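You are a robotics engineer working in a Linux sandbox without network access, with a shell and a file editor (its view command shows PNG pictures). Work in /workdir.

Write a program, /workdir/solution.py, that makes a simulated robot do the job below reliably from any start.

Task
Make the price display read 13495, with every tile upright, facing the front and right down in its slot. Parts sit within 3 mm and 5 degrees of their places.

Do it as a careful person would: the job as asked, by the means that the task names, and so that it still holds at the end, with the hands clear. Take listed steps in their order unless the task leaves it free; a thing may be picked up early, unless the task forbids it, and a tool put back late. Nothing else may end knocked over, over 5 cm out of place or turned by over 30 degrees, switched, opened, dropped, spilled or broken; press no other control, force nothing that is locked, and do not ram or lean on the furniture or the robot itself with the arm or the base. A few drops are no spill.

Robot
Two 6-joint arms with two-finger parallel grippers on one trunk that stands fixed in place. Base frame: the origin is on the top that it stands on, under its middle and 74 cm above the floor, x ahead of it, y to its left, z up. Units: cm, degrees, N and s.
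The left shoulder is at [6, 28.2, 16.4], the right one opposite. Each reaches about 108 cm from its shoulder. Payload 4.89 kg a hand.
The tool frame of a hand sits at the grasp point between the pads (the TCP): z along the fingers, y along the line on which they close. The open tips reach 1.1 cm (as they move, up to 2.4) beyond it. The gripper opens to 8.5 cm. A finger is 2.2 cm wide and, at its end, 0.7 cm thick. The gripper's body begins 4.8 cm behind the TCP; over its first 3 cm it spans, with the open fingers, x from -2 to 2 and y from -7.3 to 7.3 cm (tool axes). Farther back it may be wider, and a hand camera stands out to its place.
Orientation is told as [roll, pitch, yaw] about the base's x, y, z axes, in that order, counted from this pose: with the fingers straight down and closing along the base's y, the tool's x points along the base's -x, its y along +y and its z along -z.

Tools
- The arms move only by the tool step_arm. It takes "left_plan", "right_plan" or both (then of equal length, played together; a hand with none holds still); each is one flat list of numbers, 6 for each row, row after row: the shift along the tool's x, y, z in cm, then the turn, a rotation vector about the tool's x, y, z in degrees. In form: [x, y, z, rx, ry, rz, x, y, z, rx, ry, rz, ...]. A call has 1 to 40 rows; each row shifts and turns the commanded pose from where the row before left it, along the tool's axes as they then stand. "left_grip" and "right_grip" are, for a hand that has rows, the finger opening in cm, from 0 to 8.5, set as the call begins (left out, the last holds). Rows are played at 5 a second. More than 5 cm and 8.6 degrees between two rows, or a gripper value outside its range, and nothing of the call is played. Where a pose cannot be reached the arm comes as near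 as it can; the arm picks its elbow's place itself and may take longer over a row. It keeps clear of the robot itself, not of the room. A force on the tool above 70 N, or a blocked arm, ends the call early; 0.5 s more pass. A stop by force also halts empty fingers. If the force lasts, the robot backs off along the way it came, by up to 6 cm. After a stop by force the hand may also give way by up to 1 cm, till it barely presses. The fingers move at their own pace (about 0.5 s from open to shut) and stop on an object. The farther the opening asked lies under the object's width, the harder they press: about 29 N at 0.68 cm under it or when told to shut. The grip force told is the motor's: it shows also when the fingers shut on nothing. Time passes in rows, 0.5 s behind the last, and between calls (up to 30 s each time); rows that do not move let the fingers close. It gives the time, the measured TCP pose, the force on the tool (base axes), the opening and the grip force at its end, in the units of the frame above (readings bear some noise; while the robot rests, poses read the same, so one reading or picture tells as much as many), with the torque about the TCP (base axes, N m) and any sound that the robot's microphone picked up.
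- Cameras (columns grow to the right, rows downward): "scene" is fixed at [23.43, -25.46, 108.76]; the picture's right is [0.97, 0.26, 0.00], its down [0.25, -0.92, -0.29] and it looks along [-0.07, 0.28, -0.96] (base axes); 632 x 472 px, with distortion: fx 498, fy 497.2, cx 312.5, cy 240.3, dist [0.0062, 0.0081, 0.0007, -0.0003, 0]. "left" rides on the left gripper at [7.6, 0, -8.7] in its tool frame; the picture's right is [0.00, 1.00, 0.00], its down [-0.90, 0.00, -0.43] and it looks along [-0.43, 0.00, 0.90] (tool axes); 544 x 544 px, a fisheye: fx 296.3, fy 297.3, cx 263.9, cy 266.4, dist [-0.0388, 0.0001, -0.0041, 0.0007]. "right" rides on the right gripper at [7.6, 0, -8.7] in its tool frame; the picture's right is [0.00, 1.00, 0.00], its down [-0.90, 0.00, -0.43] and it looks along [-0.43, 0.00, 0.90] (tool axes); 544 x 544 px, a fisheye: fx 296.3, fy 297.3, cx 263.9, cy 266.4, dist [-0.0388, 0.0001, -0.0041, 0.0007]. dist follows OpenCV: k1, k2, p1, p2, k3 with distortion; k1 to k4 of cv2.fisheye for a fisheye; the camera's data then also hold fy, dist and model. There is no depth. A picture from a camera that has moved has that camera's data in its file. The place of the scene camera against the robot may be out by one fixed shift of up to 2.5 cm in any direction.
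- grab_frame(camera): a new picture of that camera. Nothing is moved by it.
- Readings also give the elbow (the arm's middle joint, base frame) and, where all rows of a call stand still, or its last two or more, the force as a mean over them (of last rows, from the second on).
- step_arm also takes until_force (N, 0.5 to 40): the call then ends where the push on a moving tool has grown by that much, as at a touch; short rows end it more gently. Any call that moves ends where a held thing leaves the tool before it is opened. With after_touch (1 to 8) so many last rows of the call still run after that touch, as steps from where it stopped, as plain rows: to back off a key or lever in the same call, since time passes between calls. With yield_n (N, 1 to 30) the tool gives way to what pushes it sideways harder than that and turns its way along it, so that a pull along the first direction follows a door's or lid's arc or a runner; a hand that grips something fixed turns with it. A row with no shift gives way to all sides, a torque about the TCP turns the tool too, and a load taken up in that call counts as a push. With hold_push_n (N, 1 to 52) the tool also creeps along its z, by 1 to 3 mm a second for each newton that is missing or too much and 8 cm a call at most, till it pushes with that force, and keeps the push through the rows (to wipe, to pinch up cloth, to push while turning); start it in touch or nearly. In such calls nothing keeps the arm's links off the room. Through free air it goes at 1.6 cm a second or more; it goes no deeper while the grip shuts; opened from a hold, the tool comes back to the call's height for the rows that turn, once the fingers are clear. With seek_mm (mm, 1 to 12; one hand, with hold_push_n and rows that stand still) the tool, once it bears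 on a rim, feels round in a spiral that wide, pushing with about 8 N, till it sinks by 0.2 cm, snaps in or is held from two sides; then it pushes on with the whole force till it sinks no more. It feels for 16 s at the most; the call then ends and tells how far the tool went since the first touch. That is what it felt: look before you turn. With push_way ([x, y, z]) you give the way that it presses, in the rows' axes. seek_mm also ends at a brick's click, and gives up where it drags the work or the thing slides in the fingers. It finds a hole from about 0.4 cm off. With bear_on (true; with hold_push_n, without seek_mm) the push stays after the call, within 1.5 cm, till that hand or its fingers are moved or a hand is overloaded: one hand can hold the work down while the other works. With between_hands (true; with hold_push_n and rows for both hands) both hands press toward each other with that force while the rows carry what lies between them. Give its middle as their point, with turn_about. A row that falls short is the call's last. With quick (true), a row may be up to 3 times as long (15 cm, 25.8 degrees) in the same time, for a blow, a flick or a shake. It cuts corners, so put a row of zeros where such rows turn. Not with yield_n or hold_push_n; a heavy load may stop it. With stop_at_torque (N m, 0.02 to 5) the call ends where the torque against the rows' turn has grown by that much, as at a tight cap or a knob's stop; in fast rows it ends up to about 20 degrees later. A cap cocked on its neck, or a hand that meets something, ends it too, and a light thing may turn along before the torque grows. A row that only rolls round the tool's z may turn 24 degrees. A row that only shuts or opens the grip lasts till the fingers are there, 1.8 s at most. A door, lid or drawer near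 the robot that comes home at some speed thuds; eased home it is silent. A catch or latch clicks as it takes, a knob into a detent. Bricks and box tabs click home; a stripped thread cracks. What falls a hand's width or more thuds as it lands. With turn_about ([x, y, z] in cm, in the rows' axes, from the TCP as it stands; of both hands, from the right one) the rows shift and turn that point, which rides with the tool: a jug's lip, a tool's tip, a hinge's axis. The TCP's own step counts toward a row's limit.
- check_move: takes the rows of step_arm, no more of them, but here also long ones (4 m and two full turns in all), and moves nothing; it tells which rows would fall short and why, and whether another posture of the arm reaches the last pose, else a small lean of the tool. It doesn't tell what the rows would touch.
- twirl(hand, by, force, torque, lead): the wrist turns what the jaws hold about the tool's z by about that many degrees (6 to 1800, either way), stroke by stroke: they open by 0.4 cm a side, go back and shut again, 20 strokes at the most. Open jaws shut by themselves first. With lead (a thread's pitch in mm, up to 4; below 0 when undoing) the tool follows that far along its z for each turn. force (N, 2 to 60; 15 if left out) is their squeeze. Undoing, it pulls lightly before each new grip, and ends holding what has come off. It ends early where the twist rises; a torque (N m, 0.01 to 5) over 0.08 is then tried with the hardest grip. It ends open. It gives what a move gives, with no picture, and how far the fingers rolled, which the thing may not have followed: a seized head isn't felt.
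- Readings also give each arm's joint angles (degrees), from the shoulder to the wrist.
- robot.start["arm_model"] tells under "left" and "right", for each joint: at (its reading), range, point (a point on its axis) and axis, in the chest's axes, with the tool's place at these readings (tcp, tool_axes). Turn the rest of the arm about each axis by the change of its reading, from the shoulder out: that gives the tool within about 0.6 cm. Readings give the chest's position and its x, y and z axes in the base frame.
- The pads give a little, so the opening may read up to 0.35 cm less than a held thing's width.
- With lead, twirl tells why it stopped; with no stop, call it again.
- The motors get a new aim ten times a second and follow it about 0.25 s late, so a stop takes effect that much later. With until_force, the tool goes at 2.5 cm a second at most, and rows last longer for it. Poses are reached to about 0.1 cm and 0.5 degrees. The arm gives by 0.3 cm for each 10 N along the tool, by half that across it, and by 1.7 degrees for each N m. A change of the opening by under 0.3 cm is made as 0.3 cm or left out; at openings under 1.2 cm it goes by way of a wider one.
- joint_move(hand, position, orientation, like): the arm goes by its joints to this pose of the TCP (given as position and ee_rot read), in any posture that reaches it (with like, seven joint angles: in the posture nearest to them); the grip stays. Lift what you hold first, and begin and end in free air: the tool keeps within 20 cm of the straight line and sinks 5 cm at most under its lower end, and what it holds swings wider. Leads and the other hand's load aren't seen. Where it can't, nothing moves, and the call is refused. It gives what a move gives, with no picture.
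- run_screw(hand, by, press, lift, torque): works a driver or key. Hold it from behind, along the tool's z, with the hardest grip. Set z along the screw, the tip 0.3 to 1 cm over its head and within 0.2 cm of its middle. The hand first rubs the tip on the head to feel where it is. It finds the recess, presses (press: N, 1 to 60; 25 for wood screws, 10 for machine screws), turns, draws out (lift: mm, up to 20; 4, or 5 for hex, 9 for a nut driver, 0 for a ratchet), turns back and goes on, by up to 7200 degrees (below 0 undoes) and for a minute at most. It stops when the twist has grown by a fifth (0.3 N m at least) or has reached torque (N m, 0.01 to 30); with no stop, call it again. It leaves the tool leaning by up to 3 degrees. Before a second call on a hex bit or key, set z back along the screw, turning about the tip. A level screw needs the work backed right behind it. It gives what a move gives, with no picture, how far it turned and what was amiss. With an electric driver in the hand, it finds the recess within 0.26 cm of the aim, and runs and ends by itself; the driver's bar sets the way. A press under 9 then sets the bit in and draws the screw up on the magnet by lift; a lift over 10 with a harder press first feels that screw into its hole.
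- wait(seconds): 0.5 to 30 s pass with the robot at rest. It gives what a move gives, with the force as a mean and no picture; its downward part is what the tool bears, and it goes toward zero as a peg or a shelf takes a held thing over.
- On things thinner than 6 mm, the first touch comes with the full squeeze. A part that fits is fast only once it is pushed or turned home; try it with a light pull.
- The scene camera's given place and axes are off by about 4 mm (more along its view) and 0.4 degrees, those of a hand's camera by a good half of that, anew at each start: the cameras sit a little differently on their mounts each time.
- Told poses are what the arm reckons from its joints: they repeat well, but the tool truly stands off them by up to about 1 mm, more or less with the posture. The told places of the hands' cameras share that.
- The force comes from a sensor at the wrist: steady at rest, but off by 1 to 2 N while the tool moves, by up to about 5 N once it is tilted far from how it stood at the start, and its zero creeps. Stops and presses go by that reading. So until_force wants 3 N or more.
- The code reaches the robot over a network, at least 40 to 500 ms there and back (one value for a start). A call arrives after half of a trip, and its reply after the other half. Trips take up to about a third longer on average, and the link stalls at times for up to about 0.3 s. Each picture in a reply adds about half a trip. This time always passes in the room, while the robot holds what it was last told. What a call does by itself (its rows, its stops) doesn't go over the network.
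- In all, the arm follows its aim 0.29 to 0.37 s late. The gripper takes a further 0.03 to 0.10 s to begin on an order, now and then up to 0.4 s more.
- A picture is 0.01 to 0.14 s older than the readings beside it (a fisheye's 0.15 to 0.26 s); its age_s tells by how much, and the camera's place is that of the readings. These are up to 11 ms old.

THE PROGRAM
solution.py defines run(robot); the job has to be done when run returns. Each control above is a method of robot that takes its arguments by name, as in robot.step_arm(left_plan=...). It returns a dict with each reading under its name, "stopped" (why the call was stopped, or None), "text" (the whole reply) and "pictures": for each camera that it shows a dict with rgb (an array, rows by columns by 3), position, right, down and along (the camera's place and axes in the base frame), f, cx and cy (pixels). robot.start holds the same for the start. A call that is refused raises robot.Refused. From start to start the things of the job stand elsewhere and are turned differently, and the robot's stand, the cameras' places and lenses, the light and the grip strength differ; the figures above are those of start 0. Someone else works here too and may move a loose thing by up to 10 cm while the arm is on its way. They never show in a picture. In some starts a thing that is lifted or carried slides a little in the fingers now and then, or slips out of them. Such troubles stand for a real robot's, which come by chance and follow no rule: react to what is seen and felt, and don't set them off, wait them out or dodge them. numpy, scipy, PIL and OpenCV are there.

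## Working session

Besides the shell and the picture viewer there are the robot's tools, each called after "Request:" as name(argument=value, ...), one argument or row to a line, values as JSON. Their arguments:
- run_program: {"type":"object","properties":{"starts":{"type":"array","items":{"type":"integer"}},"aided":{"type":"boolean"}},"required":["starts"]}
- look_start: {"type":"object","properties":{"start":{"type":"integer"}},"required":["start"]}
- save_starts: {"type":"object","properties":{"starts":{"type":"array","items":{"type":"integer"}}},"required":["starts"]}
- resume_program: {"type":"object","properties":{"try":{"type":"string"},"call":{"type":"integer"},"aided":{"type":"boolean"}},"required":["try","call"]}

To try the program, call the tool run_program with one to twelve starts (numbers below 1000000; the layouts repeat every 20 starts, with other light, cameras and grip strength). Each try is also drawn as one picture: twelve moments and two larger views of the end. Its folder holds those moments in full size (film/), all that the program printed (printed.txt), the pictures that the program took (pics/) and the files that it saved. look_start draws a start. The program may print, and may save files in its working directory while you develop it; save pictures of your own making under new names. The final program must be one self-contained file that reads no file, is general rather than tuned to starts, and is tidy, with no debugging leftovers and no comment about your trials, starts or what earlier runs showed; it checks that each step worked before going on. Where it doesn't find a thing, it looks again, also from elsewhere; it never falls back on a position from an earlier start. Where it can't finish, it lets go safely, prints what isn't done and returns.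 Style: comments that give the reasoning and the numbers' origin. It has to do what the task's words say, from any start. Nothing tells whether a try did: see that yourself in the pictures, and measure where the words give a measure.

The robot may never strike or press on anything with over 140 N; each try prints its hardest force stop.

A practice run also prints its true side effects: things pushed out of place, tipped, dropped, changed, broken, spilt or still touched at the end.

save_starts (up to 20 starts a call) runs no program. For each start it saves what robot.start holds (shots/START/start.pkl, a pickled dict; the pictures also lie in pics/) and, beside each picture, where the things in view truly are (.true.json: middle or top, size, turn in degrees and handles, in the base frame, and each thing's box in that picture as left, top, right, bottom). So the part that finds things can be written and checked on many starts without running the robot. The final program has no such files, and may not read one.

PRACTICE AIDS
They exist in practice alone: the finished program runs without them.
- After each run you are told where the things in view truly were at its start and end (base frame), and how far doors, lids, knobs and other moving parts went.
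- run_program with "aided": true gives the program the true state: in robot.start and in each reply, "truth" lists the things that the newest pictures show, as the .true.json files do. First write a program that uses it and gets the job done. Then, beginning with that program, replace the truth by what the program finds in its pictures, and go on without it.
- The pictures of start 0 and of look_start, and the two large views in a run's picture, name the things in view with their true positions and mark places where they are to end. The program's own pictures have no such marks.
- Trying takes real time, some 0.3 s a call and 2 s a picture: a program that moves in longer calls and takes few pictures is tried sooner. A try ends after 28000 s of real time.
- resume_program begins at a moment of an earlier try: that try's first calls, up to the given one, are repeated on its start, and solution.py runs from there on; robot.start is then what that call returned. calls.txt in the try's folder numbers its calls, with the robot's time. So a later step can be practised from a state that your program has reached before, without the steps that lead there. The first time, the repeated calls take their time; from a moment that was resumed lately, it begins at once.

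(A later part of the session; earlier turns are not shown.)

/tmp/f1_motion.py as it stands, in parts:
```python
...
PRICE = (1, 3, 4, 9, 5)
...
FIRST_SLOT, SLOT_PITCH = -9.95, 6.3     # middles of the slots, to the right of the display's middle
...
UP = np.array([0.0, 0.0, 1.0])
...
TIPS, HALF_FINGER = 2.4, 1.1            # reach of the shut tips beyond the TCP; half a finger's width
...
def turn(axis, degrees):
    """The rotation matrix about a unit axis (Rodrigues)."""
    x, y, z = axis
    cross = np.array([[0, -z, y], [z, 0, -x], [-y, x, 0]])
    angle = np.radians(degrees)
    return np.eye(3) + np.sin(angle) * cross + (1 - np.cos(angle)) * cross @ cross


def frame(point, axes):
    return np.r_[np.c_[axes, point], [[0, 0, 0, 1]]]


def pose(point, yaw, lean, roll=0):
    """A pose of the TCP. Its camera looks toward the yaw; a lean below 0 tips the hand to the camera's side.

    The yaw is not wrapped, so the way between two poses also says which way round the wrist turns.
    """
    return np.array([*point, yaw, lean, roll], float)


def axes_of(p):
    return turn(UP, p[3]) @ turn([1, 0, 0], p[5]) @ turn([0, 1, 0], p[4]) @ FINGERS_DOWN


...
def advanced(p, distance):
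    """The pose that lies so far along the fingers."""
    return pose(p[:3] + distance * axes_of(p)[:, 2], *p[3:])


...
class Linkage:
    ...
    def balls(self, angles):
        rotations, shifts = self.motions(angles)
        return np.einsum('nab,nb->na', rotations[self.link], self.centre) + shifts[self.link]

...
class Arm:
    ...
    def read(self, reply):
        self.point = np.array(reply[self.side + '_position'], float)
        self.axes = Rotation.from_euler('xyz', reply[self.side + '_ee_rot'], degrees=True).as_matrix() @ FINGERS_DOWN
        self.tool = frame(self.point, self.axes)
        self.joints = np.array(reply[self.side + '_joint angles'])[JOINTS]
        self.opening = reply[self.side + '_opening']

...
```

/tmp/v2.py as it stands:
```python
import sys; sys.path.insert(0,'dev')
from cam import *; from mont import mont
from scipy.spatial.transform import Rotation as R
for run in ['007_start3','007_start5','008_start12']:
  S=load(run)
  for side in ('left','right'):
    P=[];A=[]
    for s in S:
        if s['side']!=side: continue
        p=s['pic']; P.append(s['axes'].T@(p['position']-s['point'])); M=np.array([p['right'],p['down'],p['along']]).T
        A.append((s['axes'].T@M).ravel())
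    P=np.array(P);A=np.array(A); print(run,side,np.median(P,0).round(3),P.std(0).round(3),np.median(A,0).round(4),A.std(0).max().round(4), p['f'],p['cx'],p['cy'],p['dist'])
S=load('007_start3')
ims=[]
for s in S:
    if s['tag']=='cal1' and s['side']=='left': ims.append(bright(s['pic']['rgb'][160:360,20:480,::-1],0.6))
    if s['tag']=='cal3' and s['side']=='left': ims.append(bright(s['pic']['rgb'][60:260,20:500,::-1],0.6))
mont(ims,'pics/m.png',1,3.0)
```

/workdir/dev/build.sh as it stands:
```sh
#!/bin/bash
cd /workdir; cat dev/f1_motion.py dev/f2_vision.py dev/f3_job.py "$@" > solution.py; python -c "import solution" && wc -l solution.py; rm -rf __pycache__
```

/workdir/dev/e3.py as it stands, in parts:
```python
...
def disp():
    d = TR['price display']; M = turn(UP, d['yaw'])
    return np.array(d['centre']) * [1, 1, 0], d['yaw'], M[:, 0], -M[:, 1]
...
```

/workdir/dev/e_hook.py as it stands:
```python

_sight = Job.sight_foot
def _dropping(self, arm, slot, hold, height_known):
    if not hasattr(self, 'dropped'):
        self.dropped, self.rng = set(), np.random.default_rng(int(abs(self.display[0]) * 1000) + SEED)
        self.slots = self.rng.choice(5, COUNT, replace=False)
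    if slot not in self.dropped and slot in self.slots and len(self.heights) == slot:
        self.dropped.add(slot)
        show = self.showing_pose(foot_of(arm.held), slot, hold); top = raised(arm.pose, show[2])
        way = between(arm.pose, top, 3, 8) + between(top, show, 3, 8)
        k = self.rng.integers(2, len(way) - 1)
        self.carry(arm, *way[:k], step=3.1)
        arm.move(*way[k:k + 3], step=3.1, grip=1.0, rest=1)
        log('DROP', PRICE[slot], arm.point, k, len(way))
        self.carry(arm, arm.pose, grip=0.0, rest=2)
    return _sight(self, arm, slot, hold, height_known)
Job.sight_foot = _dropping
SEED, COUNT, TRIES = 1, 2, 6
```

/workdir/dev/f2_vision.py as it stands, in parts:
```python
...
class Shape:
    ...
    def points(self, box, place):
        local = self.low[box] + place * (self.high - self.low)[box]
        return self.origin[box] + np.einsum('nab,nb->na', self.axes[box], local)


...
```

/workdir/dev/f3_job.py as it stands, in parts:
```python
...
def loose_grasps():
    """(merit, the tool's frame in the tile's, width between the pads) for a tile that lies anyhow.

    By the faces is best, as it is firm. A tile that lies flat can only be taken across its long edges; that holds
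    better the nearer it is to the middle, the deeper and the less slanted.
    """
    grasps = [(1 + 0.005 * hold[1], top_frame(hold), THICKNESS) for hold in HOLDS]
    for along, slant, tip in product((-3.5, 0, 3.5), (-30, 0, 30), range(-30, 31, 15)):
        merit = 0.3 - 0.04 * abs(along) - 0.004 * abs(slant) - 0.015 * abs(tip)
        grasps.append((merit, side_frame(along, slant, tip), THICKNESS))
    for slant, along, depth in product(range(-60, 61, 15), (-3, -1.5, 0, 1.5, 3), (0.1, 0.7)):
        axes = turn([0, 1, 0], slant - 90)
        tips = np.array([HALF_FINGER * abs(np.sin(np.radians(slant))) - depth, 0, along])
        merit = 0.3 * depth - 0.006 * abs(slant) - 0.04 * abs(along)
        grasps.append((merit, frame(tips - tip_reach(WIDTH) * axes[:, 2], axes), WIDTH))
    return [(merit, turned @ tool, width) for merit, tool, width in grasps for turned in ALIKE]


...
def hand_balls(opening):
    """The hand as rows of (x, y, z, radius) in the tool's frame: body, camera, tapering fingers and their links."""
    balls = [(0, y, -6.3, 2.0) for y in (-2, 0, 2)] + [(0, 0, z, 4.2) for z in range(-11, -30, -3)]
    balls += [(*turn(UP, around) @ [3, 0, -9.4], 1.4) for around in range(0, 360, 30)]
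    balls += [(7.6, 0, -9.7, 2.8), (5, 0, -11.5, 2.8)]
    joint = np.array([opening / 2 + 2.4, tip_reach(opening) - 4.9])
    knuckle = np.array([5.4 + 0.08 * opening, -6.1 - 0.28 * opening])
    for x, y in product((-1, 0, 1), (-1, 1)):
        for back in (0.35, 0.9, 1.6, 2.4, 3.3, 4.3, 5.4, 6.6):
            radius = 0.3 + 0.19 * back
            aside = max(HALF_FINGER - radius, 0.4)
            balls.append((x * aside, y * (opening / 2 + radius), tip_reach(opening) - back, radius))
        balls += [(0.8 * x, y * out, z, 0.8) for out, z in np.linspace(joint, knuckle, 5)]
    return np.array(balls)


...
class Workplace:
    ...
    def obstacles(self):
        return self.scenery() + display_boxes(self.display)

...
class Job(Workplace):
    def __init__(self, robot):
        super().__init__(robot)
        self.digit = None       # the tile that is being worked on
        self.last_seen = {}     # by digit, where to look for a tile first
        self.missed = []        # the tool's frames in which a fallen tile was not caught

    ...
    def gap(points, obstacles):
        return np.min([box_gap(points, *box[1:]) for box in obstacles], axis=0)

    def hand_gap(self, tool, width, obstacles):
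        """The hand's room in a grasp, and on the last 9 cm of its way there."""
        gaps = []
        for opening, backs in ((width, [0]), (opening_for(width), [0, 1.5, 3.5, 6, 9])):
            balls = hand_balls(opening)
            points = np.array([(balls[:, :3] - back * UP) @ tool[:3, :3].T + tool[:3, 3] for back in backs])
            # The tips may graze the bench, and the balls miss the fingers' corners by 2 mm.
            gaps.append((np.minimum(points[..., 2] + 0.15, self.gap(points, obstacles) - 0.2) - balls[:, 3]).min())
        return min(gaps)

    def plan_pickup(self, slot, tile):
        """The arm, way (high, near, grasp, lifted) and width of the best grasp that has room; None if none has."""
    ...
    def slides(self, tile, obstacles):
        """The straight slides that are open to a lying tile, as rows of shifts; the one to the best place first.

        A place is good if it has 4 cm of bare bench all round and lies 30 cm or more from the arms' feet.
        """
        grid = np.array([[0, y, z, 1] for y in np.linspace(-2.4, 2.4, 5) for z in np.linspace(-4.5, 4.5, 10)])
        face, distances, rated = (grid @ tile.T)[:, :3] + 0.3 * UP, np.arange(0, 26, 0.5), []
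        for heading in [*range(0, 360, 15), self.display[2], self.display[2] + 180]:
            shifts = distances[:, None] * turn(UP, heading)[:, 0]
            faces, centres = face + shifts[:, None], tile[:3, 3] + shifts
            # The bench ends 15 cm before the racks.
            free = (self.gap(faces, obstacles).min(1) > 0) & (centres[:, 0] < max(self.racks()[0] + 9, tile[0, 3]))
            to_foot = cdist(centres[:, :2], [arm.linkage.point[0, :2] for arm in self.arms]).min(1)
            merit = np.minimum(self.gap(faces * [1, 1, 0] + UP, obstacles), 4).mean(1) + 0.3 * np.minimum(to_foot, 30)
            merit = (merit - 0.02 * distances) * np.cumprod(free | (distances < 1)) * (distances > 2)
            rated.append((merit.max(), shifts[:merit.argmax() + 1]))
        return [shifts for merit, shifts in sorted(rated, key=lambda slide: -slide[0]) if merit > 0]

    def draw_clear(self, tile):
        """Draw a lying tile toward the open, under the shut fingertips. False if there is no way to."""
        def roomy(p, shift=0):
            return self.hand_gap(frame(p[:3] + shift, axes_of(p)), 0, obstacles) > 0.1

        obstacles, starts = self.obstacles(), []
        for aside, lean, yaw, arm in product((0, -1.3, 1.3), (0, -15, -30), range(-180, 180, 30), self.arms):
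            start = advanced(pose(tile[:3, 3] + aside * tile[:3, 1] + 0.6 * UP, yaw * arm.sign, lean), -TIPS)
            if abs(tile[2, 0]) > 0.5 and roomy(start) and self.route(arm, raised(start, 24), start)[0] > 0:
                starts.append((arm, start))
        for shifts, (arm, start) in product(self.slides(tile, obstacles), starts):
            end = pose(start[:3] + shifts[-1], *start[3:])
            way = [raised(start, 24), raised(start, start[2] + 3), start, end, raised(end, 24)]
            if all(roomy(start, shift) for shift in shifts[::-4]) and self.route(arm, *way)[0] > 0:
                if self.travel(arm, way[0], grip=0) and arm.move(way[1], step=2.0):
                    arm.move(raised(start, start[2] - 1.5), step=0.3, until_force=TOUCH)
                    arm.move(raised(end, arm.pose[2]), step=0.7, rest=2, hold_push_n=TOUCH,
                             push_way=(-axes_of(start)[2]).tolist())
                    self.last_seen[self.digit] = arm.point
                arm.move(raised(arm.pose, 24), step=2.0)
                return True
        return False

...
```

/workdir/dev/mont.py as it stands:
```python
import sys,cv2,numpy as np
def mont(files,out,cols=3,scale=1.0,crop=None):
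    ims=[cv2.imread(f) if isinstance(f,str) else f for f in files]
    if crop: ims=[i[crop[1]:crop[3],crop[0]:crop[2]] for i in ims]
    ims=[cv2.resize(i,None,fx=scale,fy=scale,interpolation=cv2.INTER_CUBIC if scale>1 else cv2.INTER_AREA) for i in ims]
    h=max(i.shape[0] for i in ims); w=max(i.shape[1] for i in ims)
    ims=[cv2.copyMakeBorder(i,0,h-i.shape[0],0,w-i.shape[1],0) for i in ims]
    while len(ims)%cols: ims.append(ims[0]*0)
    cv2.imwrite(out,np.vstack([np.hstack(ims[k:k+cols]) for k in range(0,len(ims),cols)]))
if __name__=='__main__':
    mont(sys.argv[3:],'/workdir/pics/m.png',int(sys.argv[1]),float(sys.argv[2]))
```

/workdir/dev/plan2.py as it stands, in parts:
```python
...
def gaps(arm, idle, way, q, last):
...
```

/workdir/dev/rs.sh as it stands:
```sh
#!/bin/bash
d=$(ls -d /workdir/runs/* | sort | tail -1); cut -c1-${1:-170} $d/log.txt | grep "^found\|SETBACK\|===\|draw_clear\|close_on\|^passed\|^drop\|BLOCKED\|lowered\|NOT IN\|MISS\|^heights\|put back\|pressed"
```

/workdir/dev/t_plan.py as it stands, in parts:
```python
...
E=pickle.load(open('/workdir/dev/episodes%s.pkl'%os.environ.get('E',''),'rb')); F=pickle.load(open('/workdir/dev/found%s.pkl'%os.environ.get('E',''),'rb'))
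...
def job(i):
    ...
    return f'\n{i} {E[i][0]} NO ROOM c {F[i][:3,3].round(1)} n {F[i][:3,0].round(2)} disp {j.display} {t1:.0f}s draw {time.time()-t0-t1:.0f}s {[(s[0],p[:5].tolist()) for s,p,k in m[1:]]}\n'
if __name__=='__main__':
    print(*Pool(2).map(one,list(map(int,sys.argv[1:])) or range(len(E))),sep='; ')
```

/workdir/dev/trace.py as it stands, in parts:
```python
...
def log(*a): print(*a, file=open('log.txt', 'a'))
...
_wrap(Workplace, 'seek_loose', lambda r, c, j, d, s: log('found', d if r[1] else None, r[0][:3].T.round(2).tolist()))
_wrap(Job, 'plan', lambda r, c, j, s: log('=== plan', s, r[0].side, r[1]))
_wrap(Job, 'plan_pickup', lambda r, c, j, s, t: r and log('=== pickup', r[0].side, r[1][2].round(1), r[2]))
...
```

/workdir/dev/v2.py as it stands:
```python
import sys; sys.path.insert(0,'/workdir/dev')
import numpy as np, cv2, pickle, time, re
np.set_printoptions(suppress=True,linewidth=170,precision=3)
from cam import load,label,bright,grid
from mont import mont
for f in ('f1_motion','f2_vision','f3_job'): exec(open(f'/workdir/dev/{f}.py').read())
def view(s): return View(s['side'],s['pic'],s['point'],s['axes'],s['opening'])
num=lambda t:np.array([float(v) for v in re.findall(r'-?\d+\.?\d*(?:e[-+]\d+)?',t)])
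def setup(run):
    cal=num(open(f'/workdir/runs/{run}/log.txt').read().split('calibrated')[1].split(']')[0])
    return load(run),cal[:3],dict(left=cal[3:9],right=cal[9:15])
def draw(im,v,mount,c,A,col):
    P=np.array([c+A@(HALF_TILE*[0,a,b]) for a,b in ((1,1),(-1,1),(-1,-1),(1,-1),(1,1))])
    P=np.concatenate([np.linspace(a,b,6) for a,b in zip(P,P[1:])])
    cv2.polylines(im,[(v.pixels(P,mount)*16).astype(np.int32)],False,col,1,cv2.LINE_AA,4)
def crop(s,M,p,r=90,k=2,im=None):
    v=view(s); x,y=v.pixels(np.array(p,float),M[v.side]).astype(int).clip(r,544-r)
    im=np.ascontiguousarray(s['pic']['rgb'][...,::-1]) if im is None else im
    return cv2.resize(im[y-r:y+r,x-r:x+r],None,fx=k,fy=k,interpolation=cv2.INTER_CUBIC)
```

```bash
cd /workdir/dev; python - <<'EOF'
s=open('f3_job.py').read()
def rep(a,b):
    global s
    assert s.count(a)==1,(s.count(a),a); s=s.replace(a,b)
rep("""        A place is good if it has 4 cm of bare bench all round and lies 30 cm or more from the arms' feet.
""","""        A place is good if it has 4 cm of bare bench all round, lies 30 cm or more from the arms' feet, and is not
        near one that has proved cramped.
""")
rep("""            merit = (merit - 0.02 * distances) * np.cumprod""","""            merit += 0.5 * np.minimum(cdist(centres, self.cramped).min(1), 6)
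            merit = (merit - 0.02 * distances) * np.cumprod""")
rep("""        obstacles, starts = self.obstacles(), []
""","""        obstacles, starts = self.obstacles(), []
        self.cramped.append(tile[:3, 3])
""")
rep("""        self.missed = []        # the tool's frames""","""        self.cramped = []       # the places from which a tile had to be drawn away
        self.missed = []        # the tool's frames""")
open('f3_job.py','w').write(s)
EOF
cat > t_drag.py <<'EOF'
from t_plan import *
def seq(i):
    if F[i] is None: return ''
    j=job(i); T=F[i].copy(); out=f'{i} {E[i][0]} {T[:3,3].round(1)}'
    for k in range(6):
        for a in j.arms: a.pose=a.parked; a.joints=a.parked_joints
        p=j.plan_pickup(PRICE.index(j.digit),T)
        if p: return out+' P'+p[0].side[0] if k else ''
        j.moves.clear()
        if not j.draw_clear(T): return out+' STUCK'
        m=[m for m in j.moves if m[1][2]<20]; T=T.copy(); T[:2,3]+=(m[-1][1]-m[1][1])[:2]
        out+=f' -> {T[:2,3].round(1)}'
        if j.gap((np.array([[0,y,z,1] for y in (-2.8,0,2.8) for z in (-5,0,5)])@T.T)[:,:3]*[1,1,0]+UP,j.obstacles()).min()>0:
            T[2,3]=0.2; T[:3,:3]=Rotation.align_vectors(np.sign(T[2,0])*UP,T[:3,0])[0].as_matrix()@T[:3,:3]; out+='f'
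    return out+' FAIL'
if __name__=='__main__':
    print(*[r for r in Pool(2).map(seq,list(map(int,sys.argv[1:])) or range(len(E)),1) if r],sep='\n')
EOF
export OMP_NUM_THREADS=1; E=2 python t_drag.py 3 4 5 7; python t_drag.py 1 3 13 15 24 35 38 43 64 65 70
```

```text
3 020_start49 [23.5 14.3  0.2] -> [24.   8.3] -> [24.   2.3] -> [24.  -3.7] -> [24.  20.3] -> [24.  11.3]f -> [23.6 17.3]f FAIL
4 020_start49 [24.3 10.9  0.2] -> [23.9 16.9]f -> [23.9  4.9] -> [23.9 -1.1] -> [23.9 13.9]f -> [23.2 22.9]f -> [23.2  7.9] FAIL
5 020_start49 [24.3 13.1  0.2] -> [22.7 18.9] -> [23.6  6.9] -> [23.6  9.9] -> [23.1 15.9] -> [23.1 24.9]f -> [24.1 11.4]f FAIL
7 020_start50 [10.3 -6.2  0.9] -> [ 5.1 -3.2]f Pr
1 013_start1 [33.1  8.3  1. ] -> [42.7 10.9]f Pl
3 013_start10 [23.7 43.6  0.2] -> [24.2 38.1] -> [21.2 32.9]f -> [23.3 35. ]f -> [21.5 33.2]f -> [23.5 36.7]f -> [22.7 33.8]f FAIL
13 013_start9 [21.3 -5.7  1.6] -> [ 21.3 -17.7]f Pr
15 013_start9 [21.3 -5.7  1.5] -> [ 21.3 -17.7]f Pr
24 014_start16 [37.3 25.4  1.1] -> [35.3 33.1]f Pr
35 014_start9 [ 20.4 -11.7   2.2] -> [ 20.8 -17.7]f Pr
38 016_start41 [30.9 20.3  2. ] -> [31.1 11.3] Pl
43 016_start45 [36.  15.6  2.3] -> [36.   1.1] Pl
64 011_start13 [ 16.4 -30.8   0.2] STUCK
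65 011_start15 [28.3 -5.9  1.3] -> [ 26.6 -20.3]f Pr
70 011_start18 [39.3 22.5  1.6] -> [39.3 48. ]f Pl
```

```bash
cd /workdir/dev; python - <<'EOF'
s=open('f3_job.py').read()
def rep(b,a):
    global s
    assert s.count(a)==1,(s.count(a),a); s=s.replace(a,b)
rep("""        A place is good if it has 4 cm of bare bench all round and lies 30 cm or more from the arms' feet.
""","""        A place is good if it has 4 cm of bare bench all round, lies 30 cm or more from the arms' feet, and is not
        near one that has proved cramped.
""")
rep("""            merit = (merit - 0.02 * distances) * np.cumprod""","""            merit += 0.5 * np.minimum(cdist(centres, self.cramped).min(1), 6)
            merit = (merit - 0.02 * distances) * np.cumprod""")
rep("""        obstacles, starts = self.obstacles(), []
""","""        obstacles, starts = self.obstacles(), []
        self.cramped.append(tile[:3, 3])
""")
rep("""        self.missed = []        # the tool's frames""","""        self.cramped = []       # the places from which a tile had to be drawn away
        self.missed = []        # the tool's frames""")
rep("""    for slant, along, depth, aside in product(range(-60, 61, 15), (-3, -1.5, 0, 1.5, 3), (0.1, 0.7), (-0.35, 0, 0.35)):
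        axes = turn([0, 1, 0], slant - 90)
        tips = np.array([HALF_FINGER * abs(np.sin(np.radians(slant))) - depth, aside, along])
        merit = 0.3 * depth - 0.006 * abs(slant) - 0.04 * abs(along) - 1.1 * abs(aside)
""","""    for slant, along, depth in product(range(-60, 61, 15), (-3, -1.5, 0, 1.5, 3), (0.1, 0.7)):
        axes = turn([0, 1, 0], slant - 90)
        tips = np.array([HALF_FINGER * abs(np.sin(np.radians(slant))) - depth, 0, along])
        merit = 0.3 * depth - 0.006 * abs(slant) - 0.04 * abs(along)
""")
open('f3_job.py','w').write(s)
EOF
export OMP_NUM_THREADS=1; time E=2 python t_drag.py 3 4 5 7; python t_drag.py 1 3 13 15 24 35 38 43 64 65 70
```

```text
3 020_start49 [23.5 14.3  0.2] -> [24.2 11.9] -> [24.2 14.4] -> [24.4 11.9] -> [23.8  9.5] -> [23.8 12. ]f -> [24.   9.5] FAIL
4 020_start49 [24.3 10.9  0.2] -> [24.3 13.4]f -> [24.5 10.9] -> [24.3 13.4]f -> [24.5 10.9] -> [24.3 13.4]f -> [24.5 10.9] FAIL
1 013_start1 [33.1  8.3  1. ] -> [42.7 10.9]f Pl
3 013_start10 [23.7 43.6  0.2] -> [21.5 44.9]f -> [23.2 46.7]f -> [21.  45.5]f -> [23.1 46.8]f -> [21.3 45. ]f -> [23.4 46.3]f FAIL
13 013_start9 [21.3 -5.7  1.6] -> [ 21.3 -17.7]f Pr
15 013_start9 [21.3 -5.7  1.5] -> [ 21.3 -17.7]f Pr
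24 014_start16 [37.3 25.4  1.1] -> [35.3 33.1]f Pr
35 014_start9 [ 20.4 -11.7   2.2] -> [ 20.8 -17.7]f Pr
38 016_start41 [30.9 20.3  2. ] -> [31.1 11.3] Pl
43 016_start45 [36.  15.6  2.3] -> [36.   1.1] Pl
64 011_start13 [ 16.4 -30.8   0.2] STUCK
65 011_start15 [28.3 -5.9  1.3] -> [ 26.6 -20.3]f Pr
70 011_start18 [39.3 22.5  1.6] -> [39.3 48. ]f Pl
real	0m33.067s
user	1m2.538s
sys	0m0.153s
```

```bash
cd /workdir; grep -n "cramped\|aside" dev/f3_job.py; grep -n "def loose_grasps" -A20 dev/f3_job.py; grep -c "020_start51\|13.0" dev/e_resume.py; dev/build.sh dev/trace.py dev/e_resume.py
```

```text
67:    for slant, along, depth, aside in product(range(-60, 61, 15), (-3, -1.5, 0, 1.5, 3), (0.1, 0.7), (-0.35, 0, 0.35)):
69:        tips = np.array([HALF_FINGER * abs(np.sin(np.radians(slant))) - depth, aside, along])
70:        merit = 0.3 * depth - 0.006 * abs(slant) - 0.04 * abs(along) - 1.1 * abs(aside)
90:            aside = max(HALF_FINGER - radius, 0.4)
91:            balls.append((x * aside, y * (opening / 2 + radius), tip_reach(opening) - back, radius))
503:        ray, aside = corner - drop * UP - view.eye(mount), height_known or drop < -0.5
504:        arm.held[:3, 3] += drop * arm.axes.T @ (aside * ray / ray[2] - UP)
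615:        for aside, lean, yaw, arm in product((0, -1.3, 1.3), (0, -15, -30), range(-180, 180, 30), self.arms):
616:            start = advanced(pose(tile[:3, 3] + aside * tile[:3, 1] + 0.6 * UP, yaw * arm.sign, lean), -TIPS)
57:def loose_grasps():
58-    """(merit, the tool's frame in the tile's, width between the pads) for a tile that lies anyhow.
59-
60-    By the faces is best, as it is firm. A tile that lies flat can only be taken across its long edges; that holds
61-    better the nearer it is to the middle, the deeper and the less slanted.
62-    """
63-    grasps = [(1 + 0.005 * hold[1], top_frame(hold), THICKNESS) for hold in HOLDS]
64-    for along, slant, tip in product((-3.5, 0, 3.5), (-30, 0, 30), range(-30, 31, 15)):
65-        merit = 0.3 - 0.04 * abs(along) - 0.004 * abs(slant) - 0.015 * abs(tip)
66-        grasps.append((merit, side_frame(along, slant, tip), THICKNESS))
67-    for slant, along, depth, aside in product(range(-60, 61, 15), (-3, -1.5, 0, 1.5, 3), (0.1, 0.7), (-0.35, 0, 0.35)):
68-        axes = turn([0, 1, 0], slant - 90)
69-        tips = np.array([HALF_FINGER * abs(np.sin(np.radians(slant))) - depth, aside, along])
70-        merit = 0.3 * depth - 0.006 * abs(slant) - 0.04 * abs(along) - 1.1 * abs(aside)
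71-        grasps.append((merit, frame(tips - tip_reach(WIDTH) * axes[:, 2], axes), WIDTH))
72-    return [(merit, turned @ tool, width) for merit, tool, width in grasps for turned in ALIKE]
73-
74-
75-def opening_for(width):
76-    """The opening with which a loose tile is come at: its place is known to some 3 mm, and it may stand askew."""
77-    return max(width + 1.2, 2.0)
0
1494 solution.py
```

Request:
resume_program(
  try="020_start51",
  call=92,
  aided=true,
)

```text
start 51: the program ran to its end; ended at 605 s after 119 calls; force stops 0; side effects: none; picture: runs/021_start51/film.png
truly, at the start (base frame, cm): price display middle [22.1, 16.6, 6.2], turned 93.0 degrees; digit one tile middle [38.8, 24.7, 5.8], turned 90.0 degrees; digit three tile middle [39.2, 47.2, 5.8], turned 90.0 degrees; digit four tile middle [39.2, -2.3, 5.8], turned 90.0 degrees; digit nine tile middle [39.2, -17.3, 5.8], turned 90.0 degrees; digit five tile middle [38.8, 39.7, 5.8], turned 90.0 degrees; digit seven tile middle [38.8, 5.3, 5.8], turned 90.0 degrees; digit eight tile middle [38.8, 32.2, 5.8], turned 90.0 degrees; digit two tile middle [39.2, -9.8, 5.8], turned 90.0 degrees
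truly, at the end (base frame, cm): price display middle [22.1, 16.6, 6.2], turned 93.0 degrees; digit one tile middle [22.9, 6.6, 10.0], turned 93.0 degrees; digit three tile middle [22.6, 12.9, 10.0], turned 93.0 degrees; digit four tile middle [22.2, 19.2, 10.0], turned 94.0 degrees; digit nine tile middle [39.2, -17.3, 5.8], turned 90.0 degrees; digit five tile middle [38.8, 39.7, 5.8], turned 90.0 degrees; digit seven tile middle [38.8, 5.3, 5.8], turned 90.0 degrees; digit eight tile middle [38.8, 32.2, 5.8], turned 90.0 degrees; digit two tile middle [39.2, -9.7, 5.8], turned 90.0 degrees
Setback: the fingers did not close on the tile
Setback: the fingers had no room beside tile 4
Setback: the fingers did not close on the tile
Setback: the fingers had no room beside tile 4
Done
```

```bash
cd /workdir; dev/rs.sh 190; grep -n "take_fallen\|draw_clear" runs/021_start51/log.txt | cut -c1-170 | sed -n 1,30p
```

```text
heights {0: -0.06, 1: -0.05}
found 4 [[0.17, 0.02, 0.99], [0.16, 0.99, -0.05], [-0.97, 0.16, 0.16], [31.29, 4.63, 1.06]]
=== pickup left [  29.7    5.     3.4 -189.     5.8    2.7] 5.7
move left close_on [  29.32    5.25    7.38 -189.04    5.78    2.75] -> [29.32  5.27  7.4 ] [2.7, 6.1, 171.4] F [0.3, -0.2, 0.2] op 4.72 t 317.4   
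move left close_on [  28.86    5.57   12.37 -189.04    5.78    2.75] -> [28.87  5.54 12.43] [2.7, 6.1, 171.4] F [-0.3, -0.2, 0.4] op 7.32 t 320.0   
SETBACK the fingers did not close on the tile
heights {0: -0.05, 1: -0.06}
found 4 [[0.16, 0.01, 0.99], [0.16, 0.99, -0.04], [-0.97, 0.16, 0.16], [31.28, 4.64, 0.96]]
move left draw_clear [  31.28    4.64   24.   -120.      0.      0.  ] -> [31.32  4.62 24.01] [-0.2, 0.0, -120.0] F [0.4, -0.1, 0.6] op 0.0 t 354.6   
move left draw_clear [  31.28    4.64    6.96 -120.      0.      0.  ] -> [31.22  4.67  7.  ] [0.1, 0.0, -120.1] F [0.2, 0.1, 0.6] op 0.0 t 357.3   
move left draw_clear [  31.28    4.64    2.46 -120.      0.      0.  ] -> [31.28  4.64  3.77] [0.1, 0.0, -120.1] F [0.8, -0.3, 1.9] op 0.0 t 360.7 stopped in row 14 (left hand): the force  
move left draw_clear [  31.28   -9.36    3.77 -120.      0.      0.  ] -> [31.2  -9.4   2.77] [0.1, 0.1, -120.0] F [-0.6, 1.7, 5.3] op 0.0 t 365.9  MISS 
=== drag
move left draw_clear [  31.2   -9.4   24.  -120.     0.     0. ] -> [31.25 -9.33 23.78] [0.2, 0.0, -120.0] F [0.3, 0.0, -0.1] op 0.0 t 369.0   
SETBACK the fingers had no room beside tile 4
heights {0: -0.05, 1: -0.06}
found 4 [[-0.0, -0.0, 1.0], [0.09, 1.0, -0.0], [-1.0, 0.09, 0.0], [31.21, -6.0, 0.2]]
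=== pickup right [31.7 -6.   2.3 -5.4 15.   0. ] 5.7
move right close_on [32.27 -6.1   4.36 -5.38 15.    0.  ] -> [32.29 -6.07  4.36] [0.0, 15.3, -5.5] F [0.0, 0.1, -0.9] op 4.67 t 419.1   
move right close_on [34.03 -6.27 10.97 -5.38 15.    0.  ] -> [34.04 -6.31 11.01] [0.0, 15.3, -5.5] F [0.2, -0.3, -1.7] op 7.28 t 421.9   
SETBACK the fingers did not close on the tile
heights {0: -0.05, 1: -0.05}
found 4 [[-0.0, 0.0, 1.0], [0.09, 1.0, 0.0], [-1.0, 0.09, -0.0], [31.23, -6.02, 0.2]]
=== pickup right [30.2 -5.9  2.3 -5.3 15.   0. ] 5.7
move left draw_clear [  31.23   -6.02   24.   -150.      0.      0.  ] -> [31.16 -6.04 24.01] [0.0, -0.1, -150.0] F [0.2, 0.3, 0.3] op 0.0 t 470.9   
move left draw_clear [  31.23   -6.02    6.2  -150.      0.      0.  ] -> [31.25 -5.99  6.22] [0.0, -0.1, -150.0] F [-0.1, -0.6, 0.5] op 0.0 t 473.6   
move left draw_clear [  31.23   -6.02    1.7  -150.      0.      0.  ] -> [31.28 -6.01  2.76] [0.0, -0.1, -150.0] F [0.6, 0.0, 1.2] op 0.0 t 477.0 stopped in row 14 (left hand): the force  
move left draw_clear [  28.04   -9.2     2.76 -150.      0.      0.  ] -> [28.11 -9.17  2.76] [0.1, 0.0, -150.1] F [1.4, 1.4, 5.8] op 0.0 t 479.8   
=== drag
move left draw_clear [  28.04   -9.2    24.   -150.      0.      0.  ] -> [28.06 -9.2  23.84] [0.0, -0.1, -150.0] F [-0.1, -0.4, 0.2] op 0.0 t 482.8   
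SETBACK the fingers had no room beside tile 4
heights {0: -0.05, 1: -0.06}
found 4 [[0.0, -0.0, 1.0], [0.09, 1.0, 0.0], [-1.0, 0.09, -0.0], [28.02, -9.2, 0.2]]
=== pickup right [28.  -9.2  2.1 -5.3  0.   0. ] 5.7
move right close_on [28.02 -9.2   1.89 -5.35  0.    0.  ] -> [27.95 -9.25  1.99] [0.0, 0.0, -5.3] F [-2.1, -1.0, 5.4] op 5.68 t 534.1   
move left close_on [ 45.25   3.    31.03  -0.99  -1.4  -44.98] -> [45.24  2.97 30.99] [-45.1, -1.0, 0.0] F [-2.1, 0.9, 2.5] op 0.4 t 554.5   
passed left [[-0.0, -1.0, 0.0], [-0.9, -0.0, 0.5], [-0.5, 0.0, -0.9], [1.3, 0.0, 4.3]]
drop -0.33
BLOCKED
drop -0.73
lowered
heights {0: -0.06, 1: -0.07, 2: -0.02}
18:move left take_fallen [  28.86    5.57   24.   -189.04    5.78    2.75] -> [28.9   5.58 23.99] [2.5, 5.6, 171.4] F [0.2, 0.5, 0.9] op 6.92 t 310.1   
19:move left take_fallen [  29.22    5.32    8.4  -189.04    5.78    2.75] -> [29.28  5.29  8.37] [2.5, 5.6, 171.4] F [-0.2, 0.0, 0.5] op 6.92 t 312.5   
20:move left take_fallen [  29.76    4.95    2.64 -189.04    5.78    2.75] -> [29.39  5.19  7.13] [2.5, 5.6, 171.4] F [-0.3, 0.0, 0.6] op 6.92 t 314.5 stopped in row 7 (l
21:move left take_fallen [  29.32    5.25    7.38 -189.04    5.78    2.75] -> [29.3   5.28  7.39] [2.5, 5.6, 171.4] F [0.4, -0.2, 0.5] op 6.92 t 315.7   
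38:move left draw_clear [  31.28    4.64   24.   -120.      0.      0.  ] -> [31.32  4.62 24.01] [-0.2, 0.0, -120.0] F [0.4, -0.1, 0.6] op 0.0 t 354.6   
39:move left draw_clear [  31.28    4.64    6.96 -120.      0.      0.  ] -> [31.22  4.67  7.  ] [0.1, 0.0, -120.1] F [0.2, 0.1, 0.6] op 0.0 t 357.3   
40:move left draw_clear [  31.28    4.64    2.46 -120.      0.      0.  ] -> [31.28  4.64  3.77] [0.1, 0.0, -120.1] F [0.8, -0.3, 1.9] op 0.0 t 360.7 stopped in row 14 (l
41:move left draw_clear [  31.28   -9.36    3.77 -120.      0.      0.  ] -> [31.2  -9.4   2.77] [0.1, 0.1, -120.0] F [-0.6, 1.7, 5.3] op 0.0 t 365.9  MISS 
43:move left draw_clear [  31.2   -9.4   24.  -120.     0.     0. ] -> [31.25 -9.33 23.78] [0.2, 0.0, -120.0] F [0.3, 0.0, -0.1] op 0.0 t 369.0   
60:move right take_fallen [34.03 -6.27 24.   -5.38 15.    0.  ] -> [34.06 -6.23 23.96] [-0.3, 14.9, -5.6] F [0.3, 0.1, -0.9] op 6.88 t 410.1   
61:move right take_fallen [33.   -6.17  7.11 -5.38 15.    0.  ] -> [32.92 -6.19  7.13] [0.0, 15.4, -5.5] F [0.2, -0.2, -0.9] op 6.88 t 413.0   
62:move right take_fallen [31.51 -6.03  1.5  -5.38 15.    0.  ] -> [32.17 -6.11  4.13] [-0.1, 15.1, -5.5] F [-0.3, -0.3, 0.2] op 6.88 t 416.2 stopped in row 13 (right han
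63:move right take_fallen [32.27 -6.1   4.36 -5.38 15.    0.  ] -> [32.3  -6.07  4.37] [0.0, 15.3, -5.5] F [0.2, 0.0, -0.5] op 6.88 t 417.5   
80:move left draw_clear [  31.23   -6.02   24.   -150.      0.      0.  ] -> [31.16 -6.04 24.01] [0.0, -0.1, -150.0] F [0.2, 0.3, 0.3] op 0.0 t 470.9   
81:move left draw_clear [  31.23   -6.02    6.2  -150.      0.      0.  ] -> [31.25 -5.99  6.22] [0.0, -0.1, -150.0] F [-0.1, -0.6, 0.5] op 0.0 t 473.6   
82:move left draw_clear [  31.23   -6.02    1.7  -150.      0.      0.  ] -> [31.28 -6.01  2.76] [0.0, -0.1, -150.0] F [0.6, 0.0, 1.2] op 0.0 t 477.0 stopped in row 14 (l
83:move left draw_clear [  28.04   -9.2     2.76 -150.      0.      0.  ] -> [28.11 -9.17  2.76] [0.1, 0.0, -150.1] F [1.4, 1.4, 5.8] op 0.0 t 479.8   
85:move left draw_clear [  28.04   -9.2    24.   -150.      0.      0.  ] -> [28.06 -9.2  23.84] [0.0, -0.1, -150.0] F [-0.1, -0.4, 0.2] op 0.0 t 482.8   
100:move right take_fallen [28.02 -9.2  24.   -5.35  0.    0.  ] -> [27.98 -9.21 24.04] [-0.1, 0.0, -5.3] F [0.1, 0.3, -1.2] op 6.88 t 523.6   
101:move right take_fallen [28.02 -9.2   7.06 -5.35  0.    0.  ] -> [27.94 -9.24  7.07] [-0.2, 0.1, -5.3] F [-0.4, -0.2, -0.5] op 6.88 t 526.2   
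102:move right take_fallen [28.02 -9.2   1.26 -5.35  0.    0.  ] -> [27.97 -9.22  1.65] [-0.1, 0.0, -5.3] F [-0.7, -0.9, 0.6] op 6.88 t 531.3 stopped in row 20 (right han
103:move right take_fallen [28.02 -9.2   1.89 -5.35  0.    0.  ] -> [27.96 -9.23  1.86] [-0.1, 0.1, -5.3] F [-0.3, 0.3, -1.0] op 6.88 t 532.5   
105:move right take_fallen [28.02 -9.2   4.39 -5.35  0.    0.  ] -> [27.94 -9.2   4.38] [-0.1, 0.0, -5.3] F [-0.6, -0.4, -0.6] op 5.68 t 535.9   
106:move right take_fallen [28.02 -9.2  26.   -5.35  0.    0.  ] -> [27.92 -9.2  25.99] [-0.1, 0.1, -5.3] F [0.0, 0.0, -1.1] op 5.68 t 538.9   
```

```bash
cd /workdir/dev; cat > t_body.py <<'EOF'
from v2 import *
import glob
rows=[]
for d in sorted(glob.glob('/workdir/runs/0[12]*/log.txt')):
    run=d.split('/')[-2]
    if int(run[:3])<13: continue
    L=open(d).read().split('\n'); disp=None; homes={}; slots=[]; cur=None
    if int(run[:3]) in (17,18,19,21):
        st=run.split('start')[1]; src=glob.glob(f'/workdir/runs/0[12][06]_start{st}/log.txt')[0]
        homes=eval([l for l in open(src) if l.startswith('tiles')][1][6:])
    for i,l in enumerate(L):
        if l.startswith('calibrated'): disp=num(l.split(']')[0])[:3]
        elif l.startswith('tiles'):
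            try: homes=eval(l[6:])
            except: pass
        elif l.startswith('heights'): slots=list(eval(l[8:]))
        elif l.startswith('=== plan'): cur=PRICE[int(l.split()[2])]
        elif l.startswith('found') and l.split()[1].isdigit(): cur=int(l.split()[1])
        elif l.startswith('move') and l.split()[2] in ('take_fallen','draw_clear') and disp is not None:
            p=num(l[l.index('['):l.index(']')]); q=num(l.split('->')[1].split(']')[0])
            if q[2]>9 or len(p)<6: continue
            A=axes_of(p); P=[]
            gone={PRICE[s] for s in slots}|{cur}
            for k,h in homes.items():
                if k not in gone: P+=[[h[0]+a,h[1]+b,z] for a in(-.2,.2) for b in np.linspace(-2.85,2.85,12) for z in (10.8,10,9)]
            D=turn(UP,disp[2]-90); o=np.r_[disp[:2],0]
            P+=[o+D@[a,b,z] for a in(-.6,.8) for b in np.linspace(-19.2,19.2,80) for z in (12.4,11,10)]
            for s in slots: P+=[o+D@[a,FIRST_SLOT+SLOT_PITCH*s+b,z] for a in (0,.4) for b in np.linspace(-2.85,2.85,12) for z in (15,14,13)]
            T=(np.array(P)-q)@A; early='stopped' in l and np.linalg.norm(p[:3]-q)>1.3
            m=(T[:,2]<(-7.9 if early else -8.4)); r=np.hypot(T[:,0],T[:,1])
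            if m.any() and r[m].min()<8.5:
                k=np.flatnonzero(m)[r[m].argmin()]; rows.append((round(r[k],1),run,i,'EARLY' if early else 'stop' if 'stopped' in l else 'free',T[k].round(1)))
for r in sorted(rows,key=lambda r:r[0])[:45]: print(*r)
EOF
python t_body.py
```

```text
Traceback (most recent call last):
  File "/workdir/dev/t_body.py", line 10, in <module>
    homes=eval([l for l in open(src) if l.startswith('tiles')][1][6:])
               ~~~~~~~~~~~~~~~~~~~~~~~~~~~~~~~~~~~~~~~~~~~~~~~^^^
IndexError: list index out of range
```

```bash
cd /workdir/dev; sed -i "s/if l.startswith('tiles')\]\[1\]/if l.startswith('tiles')][-1]/; s#0\[12\]\[06\]_start{st}/log.txt')\[0\]#{20 if int(run[:3])==21 else 16:03d}_start{st}/log.txt')[0]#" t_body.py; python t_body.py
```

```text
4.0 020_start51 202 EARLY [-4.   0.4 -8.3]
4.1 020_start51 137 EARLY [-4.1  0.6 -8.3]
4.1 020_start51 222 EARLY [-4.   0.6 -8.4]
4.2 020_start51 115 EARLY [-4.1  0.5 -8.3]
4.3 020_start49 102 free [ 4.1  1.1 -8.7]
4.7 020_start48 141 free [ 4.2  2.  -8.4]
4.8 021_start51 61 EARLY [-4.8 -0.  -8.2]
5.2 020_start49 286 free [-4.6  2.4 -9.6]
5.3 020_start49 285 stop [-4.7  2.4 -9.8]
5.3 020_start49 310 stop [-4.7  2.5 -9.8]
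5.4 020_start49 311 free [-4.7  2.6 -9.6]
5.5 021_start51 19 EARLY [-5.4  1.2 -8.4]
6.0 015_start108 67 free [-6.   0.5 -8.6]
6.0 020_start55 272 free [ -6.   -0.3 -10.5]
6.4 016_start46 254 free [ -6.4   0.6 -11.2]
6.6 015_start107 62 free [ -6.6  -0.2 -11.4]
6.6 016_start46 256 free [-6.6  0.5 -8.7]
6.7 015_start100 131 stop [ -6.5  -1.4 -11. ]
6.7 015_start100 132 free [ -6.5  -1.4 -10.9]
6.8 015_start100 134 free [-6.6 -1.3 -8.4]
6.8 016_start46 65 stop [ -6.8  -0.8 -11.1]
6.8 021_start51 20 free [-6.2 -2.8 -8.4]
6.9 015_start107 64 free [-6.9 -0.2 -9. ]
6.9 016_start46 66 free [ -6.8  -0.8 -11. ]
7.0 020_start53 268 free [-7.   0.2 -8.5]
7.4 016_start46 68 free [-7.4 -0.8 -8.6]
7.4 020_start48 143 free [-7.4 -0.1 -8.6]
7.7 020_start55 274 free [ -6.1  -4.7 -10.7]
7.7 021_start51 39 EARLY [-4.2 -6.4 -8.6]
7.7 021_start51 101 stop [  4.6   6.3 -10.8]
7.7 021_start51 102 free [  4.6   6.3 -10.5]
7.8 016_start42 101 stop [ 3.5  6.9 -9.1]
7.8 016_start42 102 free [ 3.5  7.  -9. ]
7.8 021_start51 82 free [-0.2 -7.8 -9.6]
8.0 020_start49 170 stop [  3.1   7.4 -10.7]
8.0 020_start49 171 free [  3.1   7.4 -10.4]
8.0 020_start49 239 stop [-8.   0.6 -9.6]
8.0 021_start51 81 stop [-4.6 -6.6 -9.6]
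8.3 020_start49 238 free [-8.3  0.7 -8.8]
8.4 020_start49 104 free [ -8.4   0.7 -10.8]
8.5 020_start49 262 stop [-8.4  0.6 -9.6]
```

```bash
cd /workdir/dev; python - <<'EOF'
s=open('f3_job.py').read()
def rep(a,b):
    global s
    assert s.count(a)==1,(s.count(a),a); s=s.replace(a,b)
rep("""    balls += [(*turn(UP, around) @ [3, 0, -9.4], 1.4) for around in range(0, 360, 30)]
    balls += [(7.6, 0, -9.7, 2.8), (5, 0, -11.5, 2.8)]
""","""    balls += [(*turn(UP, around) @ [2.6, 0, -9.4], 1.4) for around in range(0, 360, 30)]
    balls += [(-4.9, y, z, 1.2) for y in (-1.5, 0, 1.5) for z in (-9.1, -10.5, -12)]    # a bulge opposite the camera
    balls += [(7.6, 0, -9.7, 2.8), (5, 0, -11.5, 2.8)]
""")
rep("""            # The tips may graze the bench, and the balls miss the fingers' corners by 2 mm.
            gaps.append((np.minimum(points[..., 2] + 0.15, self.gap(points, obstacles) - 0.2) - balls[:, 3]).min())
""","""            # The tips may graze the bench, and the balls miss the fingers' corners by a millimetre or so.
            gaps.append((np.minimum(points[..., 2] + 0.15, self.gap(points, obstacles) - 0.1) - balls[:, 3]).min())
""")
rep("axes_of(p)), 0, obstacles) > 0.1","axes_of(p)), 0, obstacles) > 0.2")
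rep("better the nearer it is to the middle, the deeper and the less slanted.","better the nearer it is to the middle, the deeper and the less slanted. Beside a wall the hand keeps a bit aside.")
open('f3_job.py','w').write(s)
EOF
export OMP_NUM_THREADS=1; time (E=2 python t_drag.py; python t_drag.py)
```

```text
3 020_start49 [23.5 14.3  0.2] -> [24.2 11.9] -> [24.2 14.4] -> [24.4 11.9] Pl
4 020_start49 [24.3 10.9  0.2] -> [24.3 13.4]f Pl
8 020_start51 [31.3  4.6  1. ] -> [31.3 -9.4]f Pr
3 013_start10 [23.7 43.6  0.2] -> [21.5 44.9]f -> [23.2 46.7]f -> [21.  45.5]f -> [23.1 46.8]f -> [21.3 45. ]f -> [23.4 46.3]f FAIL
13 013_start9 [21.3 -5.7  1.6] -> [ 21.3 -17.7]f Pr
15 013_start9 [21.3 -5.7  1.5] -> [ 21.3 -17.7]f Pr
24 014_start16 [37.3 25.4  1.1] -> [35.3 33.1]f Pr
35 014_start9 [ 20.4 -11.7   2.2] -> [ 20.8 -17.7]f Pr
38 016_start41 [30.9 20.3  2. ] -> [31.1 11.3] Pl
43 016_start45 [36.  15.6  2.3] STUCK
64 011_start13 [ 16.4 -30.8   0.2] STUCK
65 011_start15 [28.3 -5.9  1.3] -> [ 26.6 -20.3]f Pr
70 011_start18 [39.3 22.5  1.6] -> [39.3 48. ]f Pl
real	3m13.136s
user	6m18.112s
sys	0m0.775s
```

```bash
cd /workdir/dev; cat > t_43.py <<'EOF'
from t_plan import *
j=job(43); tile=F[43]; ob=j.obstacles(); R=[]
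print(tile.round(2), j.display, {k:j.homes[k] for k in j.racked}, j.heights)
for aside,along,lean,yaw in product((0,-1.3,1.3,-2,2),(0,-3,3),(15,0,-15,-30),range(-180,180,30)):
    start=advanced(pose(tile[:3,3]+aside*tile[:3,1]+along*tile[:3,2]+0.6*UP,yaw,lean),-TIPS)
    R.append((round(j.hand_gap(frame(start[:3],axes_of(start)),0,ob),2),aside,along,lean,yaw))
for r in sorted(R)[::-1][:14]: print(r)
print([r for r in sorted(R)[::-1] if r[2]==0 and abs(r[1])<1.5 and r[3]<1][:5])
print([(s[-1].round(1)) for s in j.slides(tile,ob)])
EOF
python t_43.py; grep "draw_clear" ../runs/018_start45/log.txt | cut -c1-170
```

```text
[[ 0.71 -0.7  -0.   35.98]
 [-0.   -0.    1.   15.62]
 [-0.7  -0.71 -0.    2.3 ]
 [ 0.    0.    0.    1.  ]] [24.43 -1.2  77.04] {2: array([ 39.2, -24.8,   5.8]), 4: array([ 39.2, -17.3,   5.8]), 5: array([38.8, 24.7,  5.8]), 7: array([38.8, -9.7,  5.8]), 8: array([38.8, 17.2,  5.8]), 9: array([ 39.2, -32.3,   5.8])} {0: 0}
(np.float64(1.03), -2, -3, 15, -120)
(np.float64(1.03), -2, -3, -15, 60)
(np.float64(0.93), -2, -3, 15, -150)
(np.float64(0.89), -2, -3, -30, 60)
(np.float64(0.87), -1.3, -3, 15, -120)
(np.float64(0.87), -1.3, -3, -15, 60)
(np.float64(0.81), -2, -3, -30, 90)
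(np.float64(0.74), -1.3, -3, 15, -150)
(np.float64(0.7), -1.3, -3, 15, -90)
(np.float64(0.7), -1.3, -3, -15, 90)
(np.float64(0.66), -1.3, -3, -30, 90)
(np.float64(0.65), -2, -3, 15, -90)
(np.float64(0.65), -2, -3, -15, 90)
(np.float64(0.51), -1.3, -3, 0, 60)
[(np.float64(0.17), 0, 0, -15, -30), (np.float64(0.13), 0, 0, 0, -180), (np.float64(-0.03), 1.3, 0, 0, -180), (np.float64(-0.11), 1.3, 0, 0, -150), (np.float64(-0.19), -1.3, 0, -30, 60)]
[array([ 0. , 25.5,  0. ]), array([ -0. , -14.5,   0. ]), array([-0.6, -2.4,  0. ]), array([0.6, 2.4, 0. ]), array([ 0.6, -2.4,  0. ]), array([0.6, 2.4, 0. ])]
move left draw_clear [  35.13   15.57   24.   -180.      0.      0.  ] -> [35.08 15.58 24.02] [0.0, -0.2, 179.9] F [0.9, 0.4, 0.6] op 0.0 t 175.1   
move left draw_clear [  35.13   15.57    7.42 -180.      0.      0.  ] -> [35.19 15.55  7.41] [0.0, -0.2, 180.0] F [0.2, 0.8, 1.5] op 0.0 t 177.7   
move left draw_clear [  35.13   15.57    2.92 -180.      0.      0.  ] -> [35.14 15.54  5.19] [0.0, -0.2, 179.9] F [0.4, -0.3, 0.7] op 0.0 t 180.2 stopped in row 10 (left
move left draw_clear [  35.13    1.07    5.18 -180.      0.      0.  ] -> [35.24  1.08  4.56] [0.0, -0.2, 180.0] F [-0.1, 0.1, 4.8] op 0.0 t 185.6  MISS 
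move left draw_clear [  35.24    1.08   24.   -180.      0.      0.  ] -> [35.12  1.12 23.78] [0.0, 0.4, 180.0] F [0.5, 0.2, -0.3] op 0.0 t 188.4   
```

```bash
cd /workdir/dev; python - <<'EOF'
s=open('f3_job.py').read()
def rep(a,b):
    global s
    assert s.count(a)==1,(s.count(a),a); s=s.replace(a,b)
rep("""        for aside, lean, yaw, arm in product((0, -1.3, 1.3), (0, -15, -30), range(-180, 180, 30), self.arms):
            start = advanced(pose(tile[:3, 3] + aside * tile[:3, 1] + 0.6 * UP, yaw * arm.sign, lean), -TIPS)
""","""        spots = [tile[:3] @ [0, aside, along, 1] for along, aside in product((0, -3, 3), (0, -1.3, 1.3))]
        for spot, lean, yaw, arm in product(spots, (0, -15, -30), range(-180, 180, 30), self.arms):
            start = advanced(pose(spot + 0.6 * UP, yaw * arm.sign, lean), -TIPS)
""")
open('f3_job.py','w').write(s)
EOF
export OMP_NUM_THREADS=1; time python t_drag.py 43 13 3 64; cd ..; awk 'length>120{print FILENAME": "FNR": "length}' dev/f*.py; sed -i 's/SEED, COUNT, TRIES = 1, 2, 6/SEED, COUNT, TRIES = 2, 2, 10/' dev/e_hook.py; dev/build.sh dev/trace.py dev/e_hook.py
```

```text
43 016_start45 [36.  15.6  2.3] -> [36.   1.1] Pl
13 013_start9 [21.3 -5.7  1.6] -> [ 21.3 -17.7]f Pr
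3 013_start10 [23.7 43.6  0.2] -> [21.5 44.9]f -> [24.2 49.7] -> [21.7 50.4]f -> [24.1 49.8] -> [21.6 50.5]f -> [23.7 49.3]f FAIL
64 011_start13 [ 16.4 -30.8   0.2] STUCK
1499 solution.py
real	6m42.380s
user	7m40.072s
sys	0m0.467s
```

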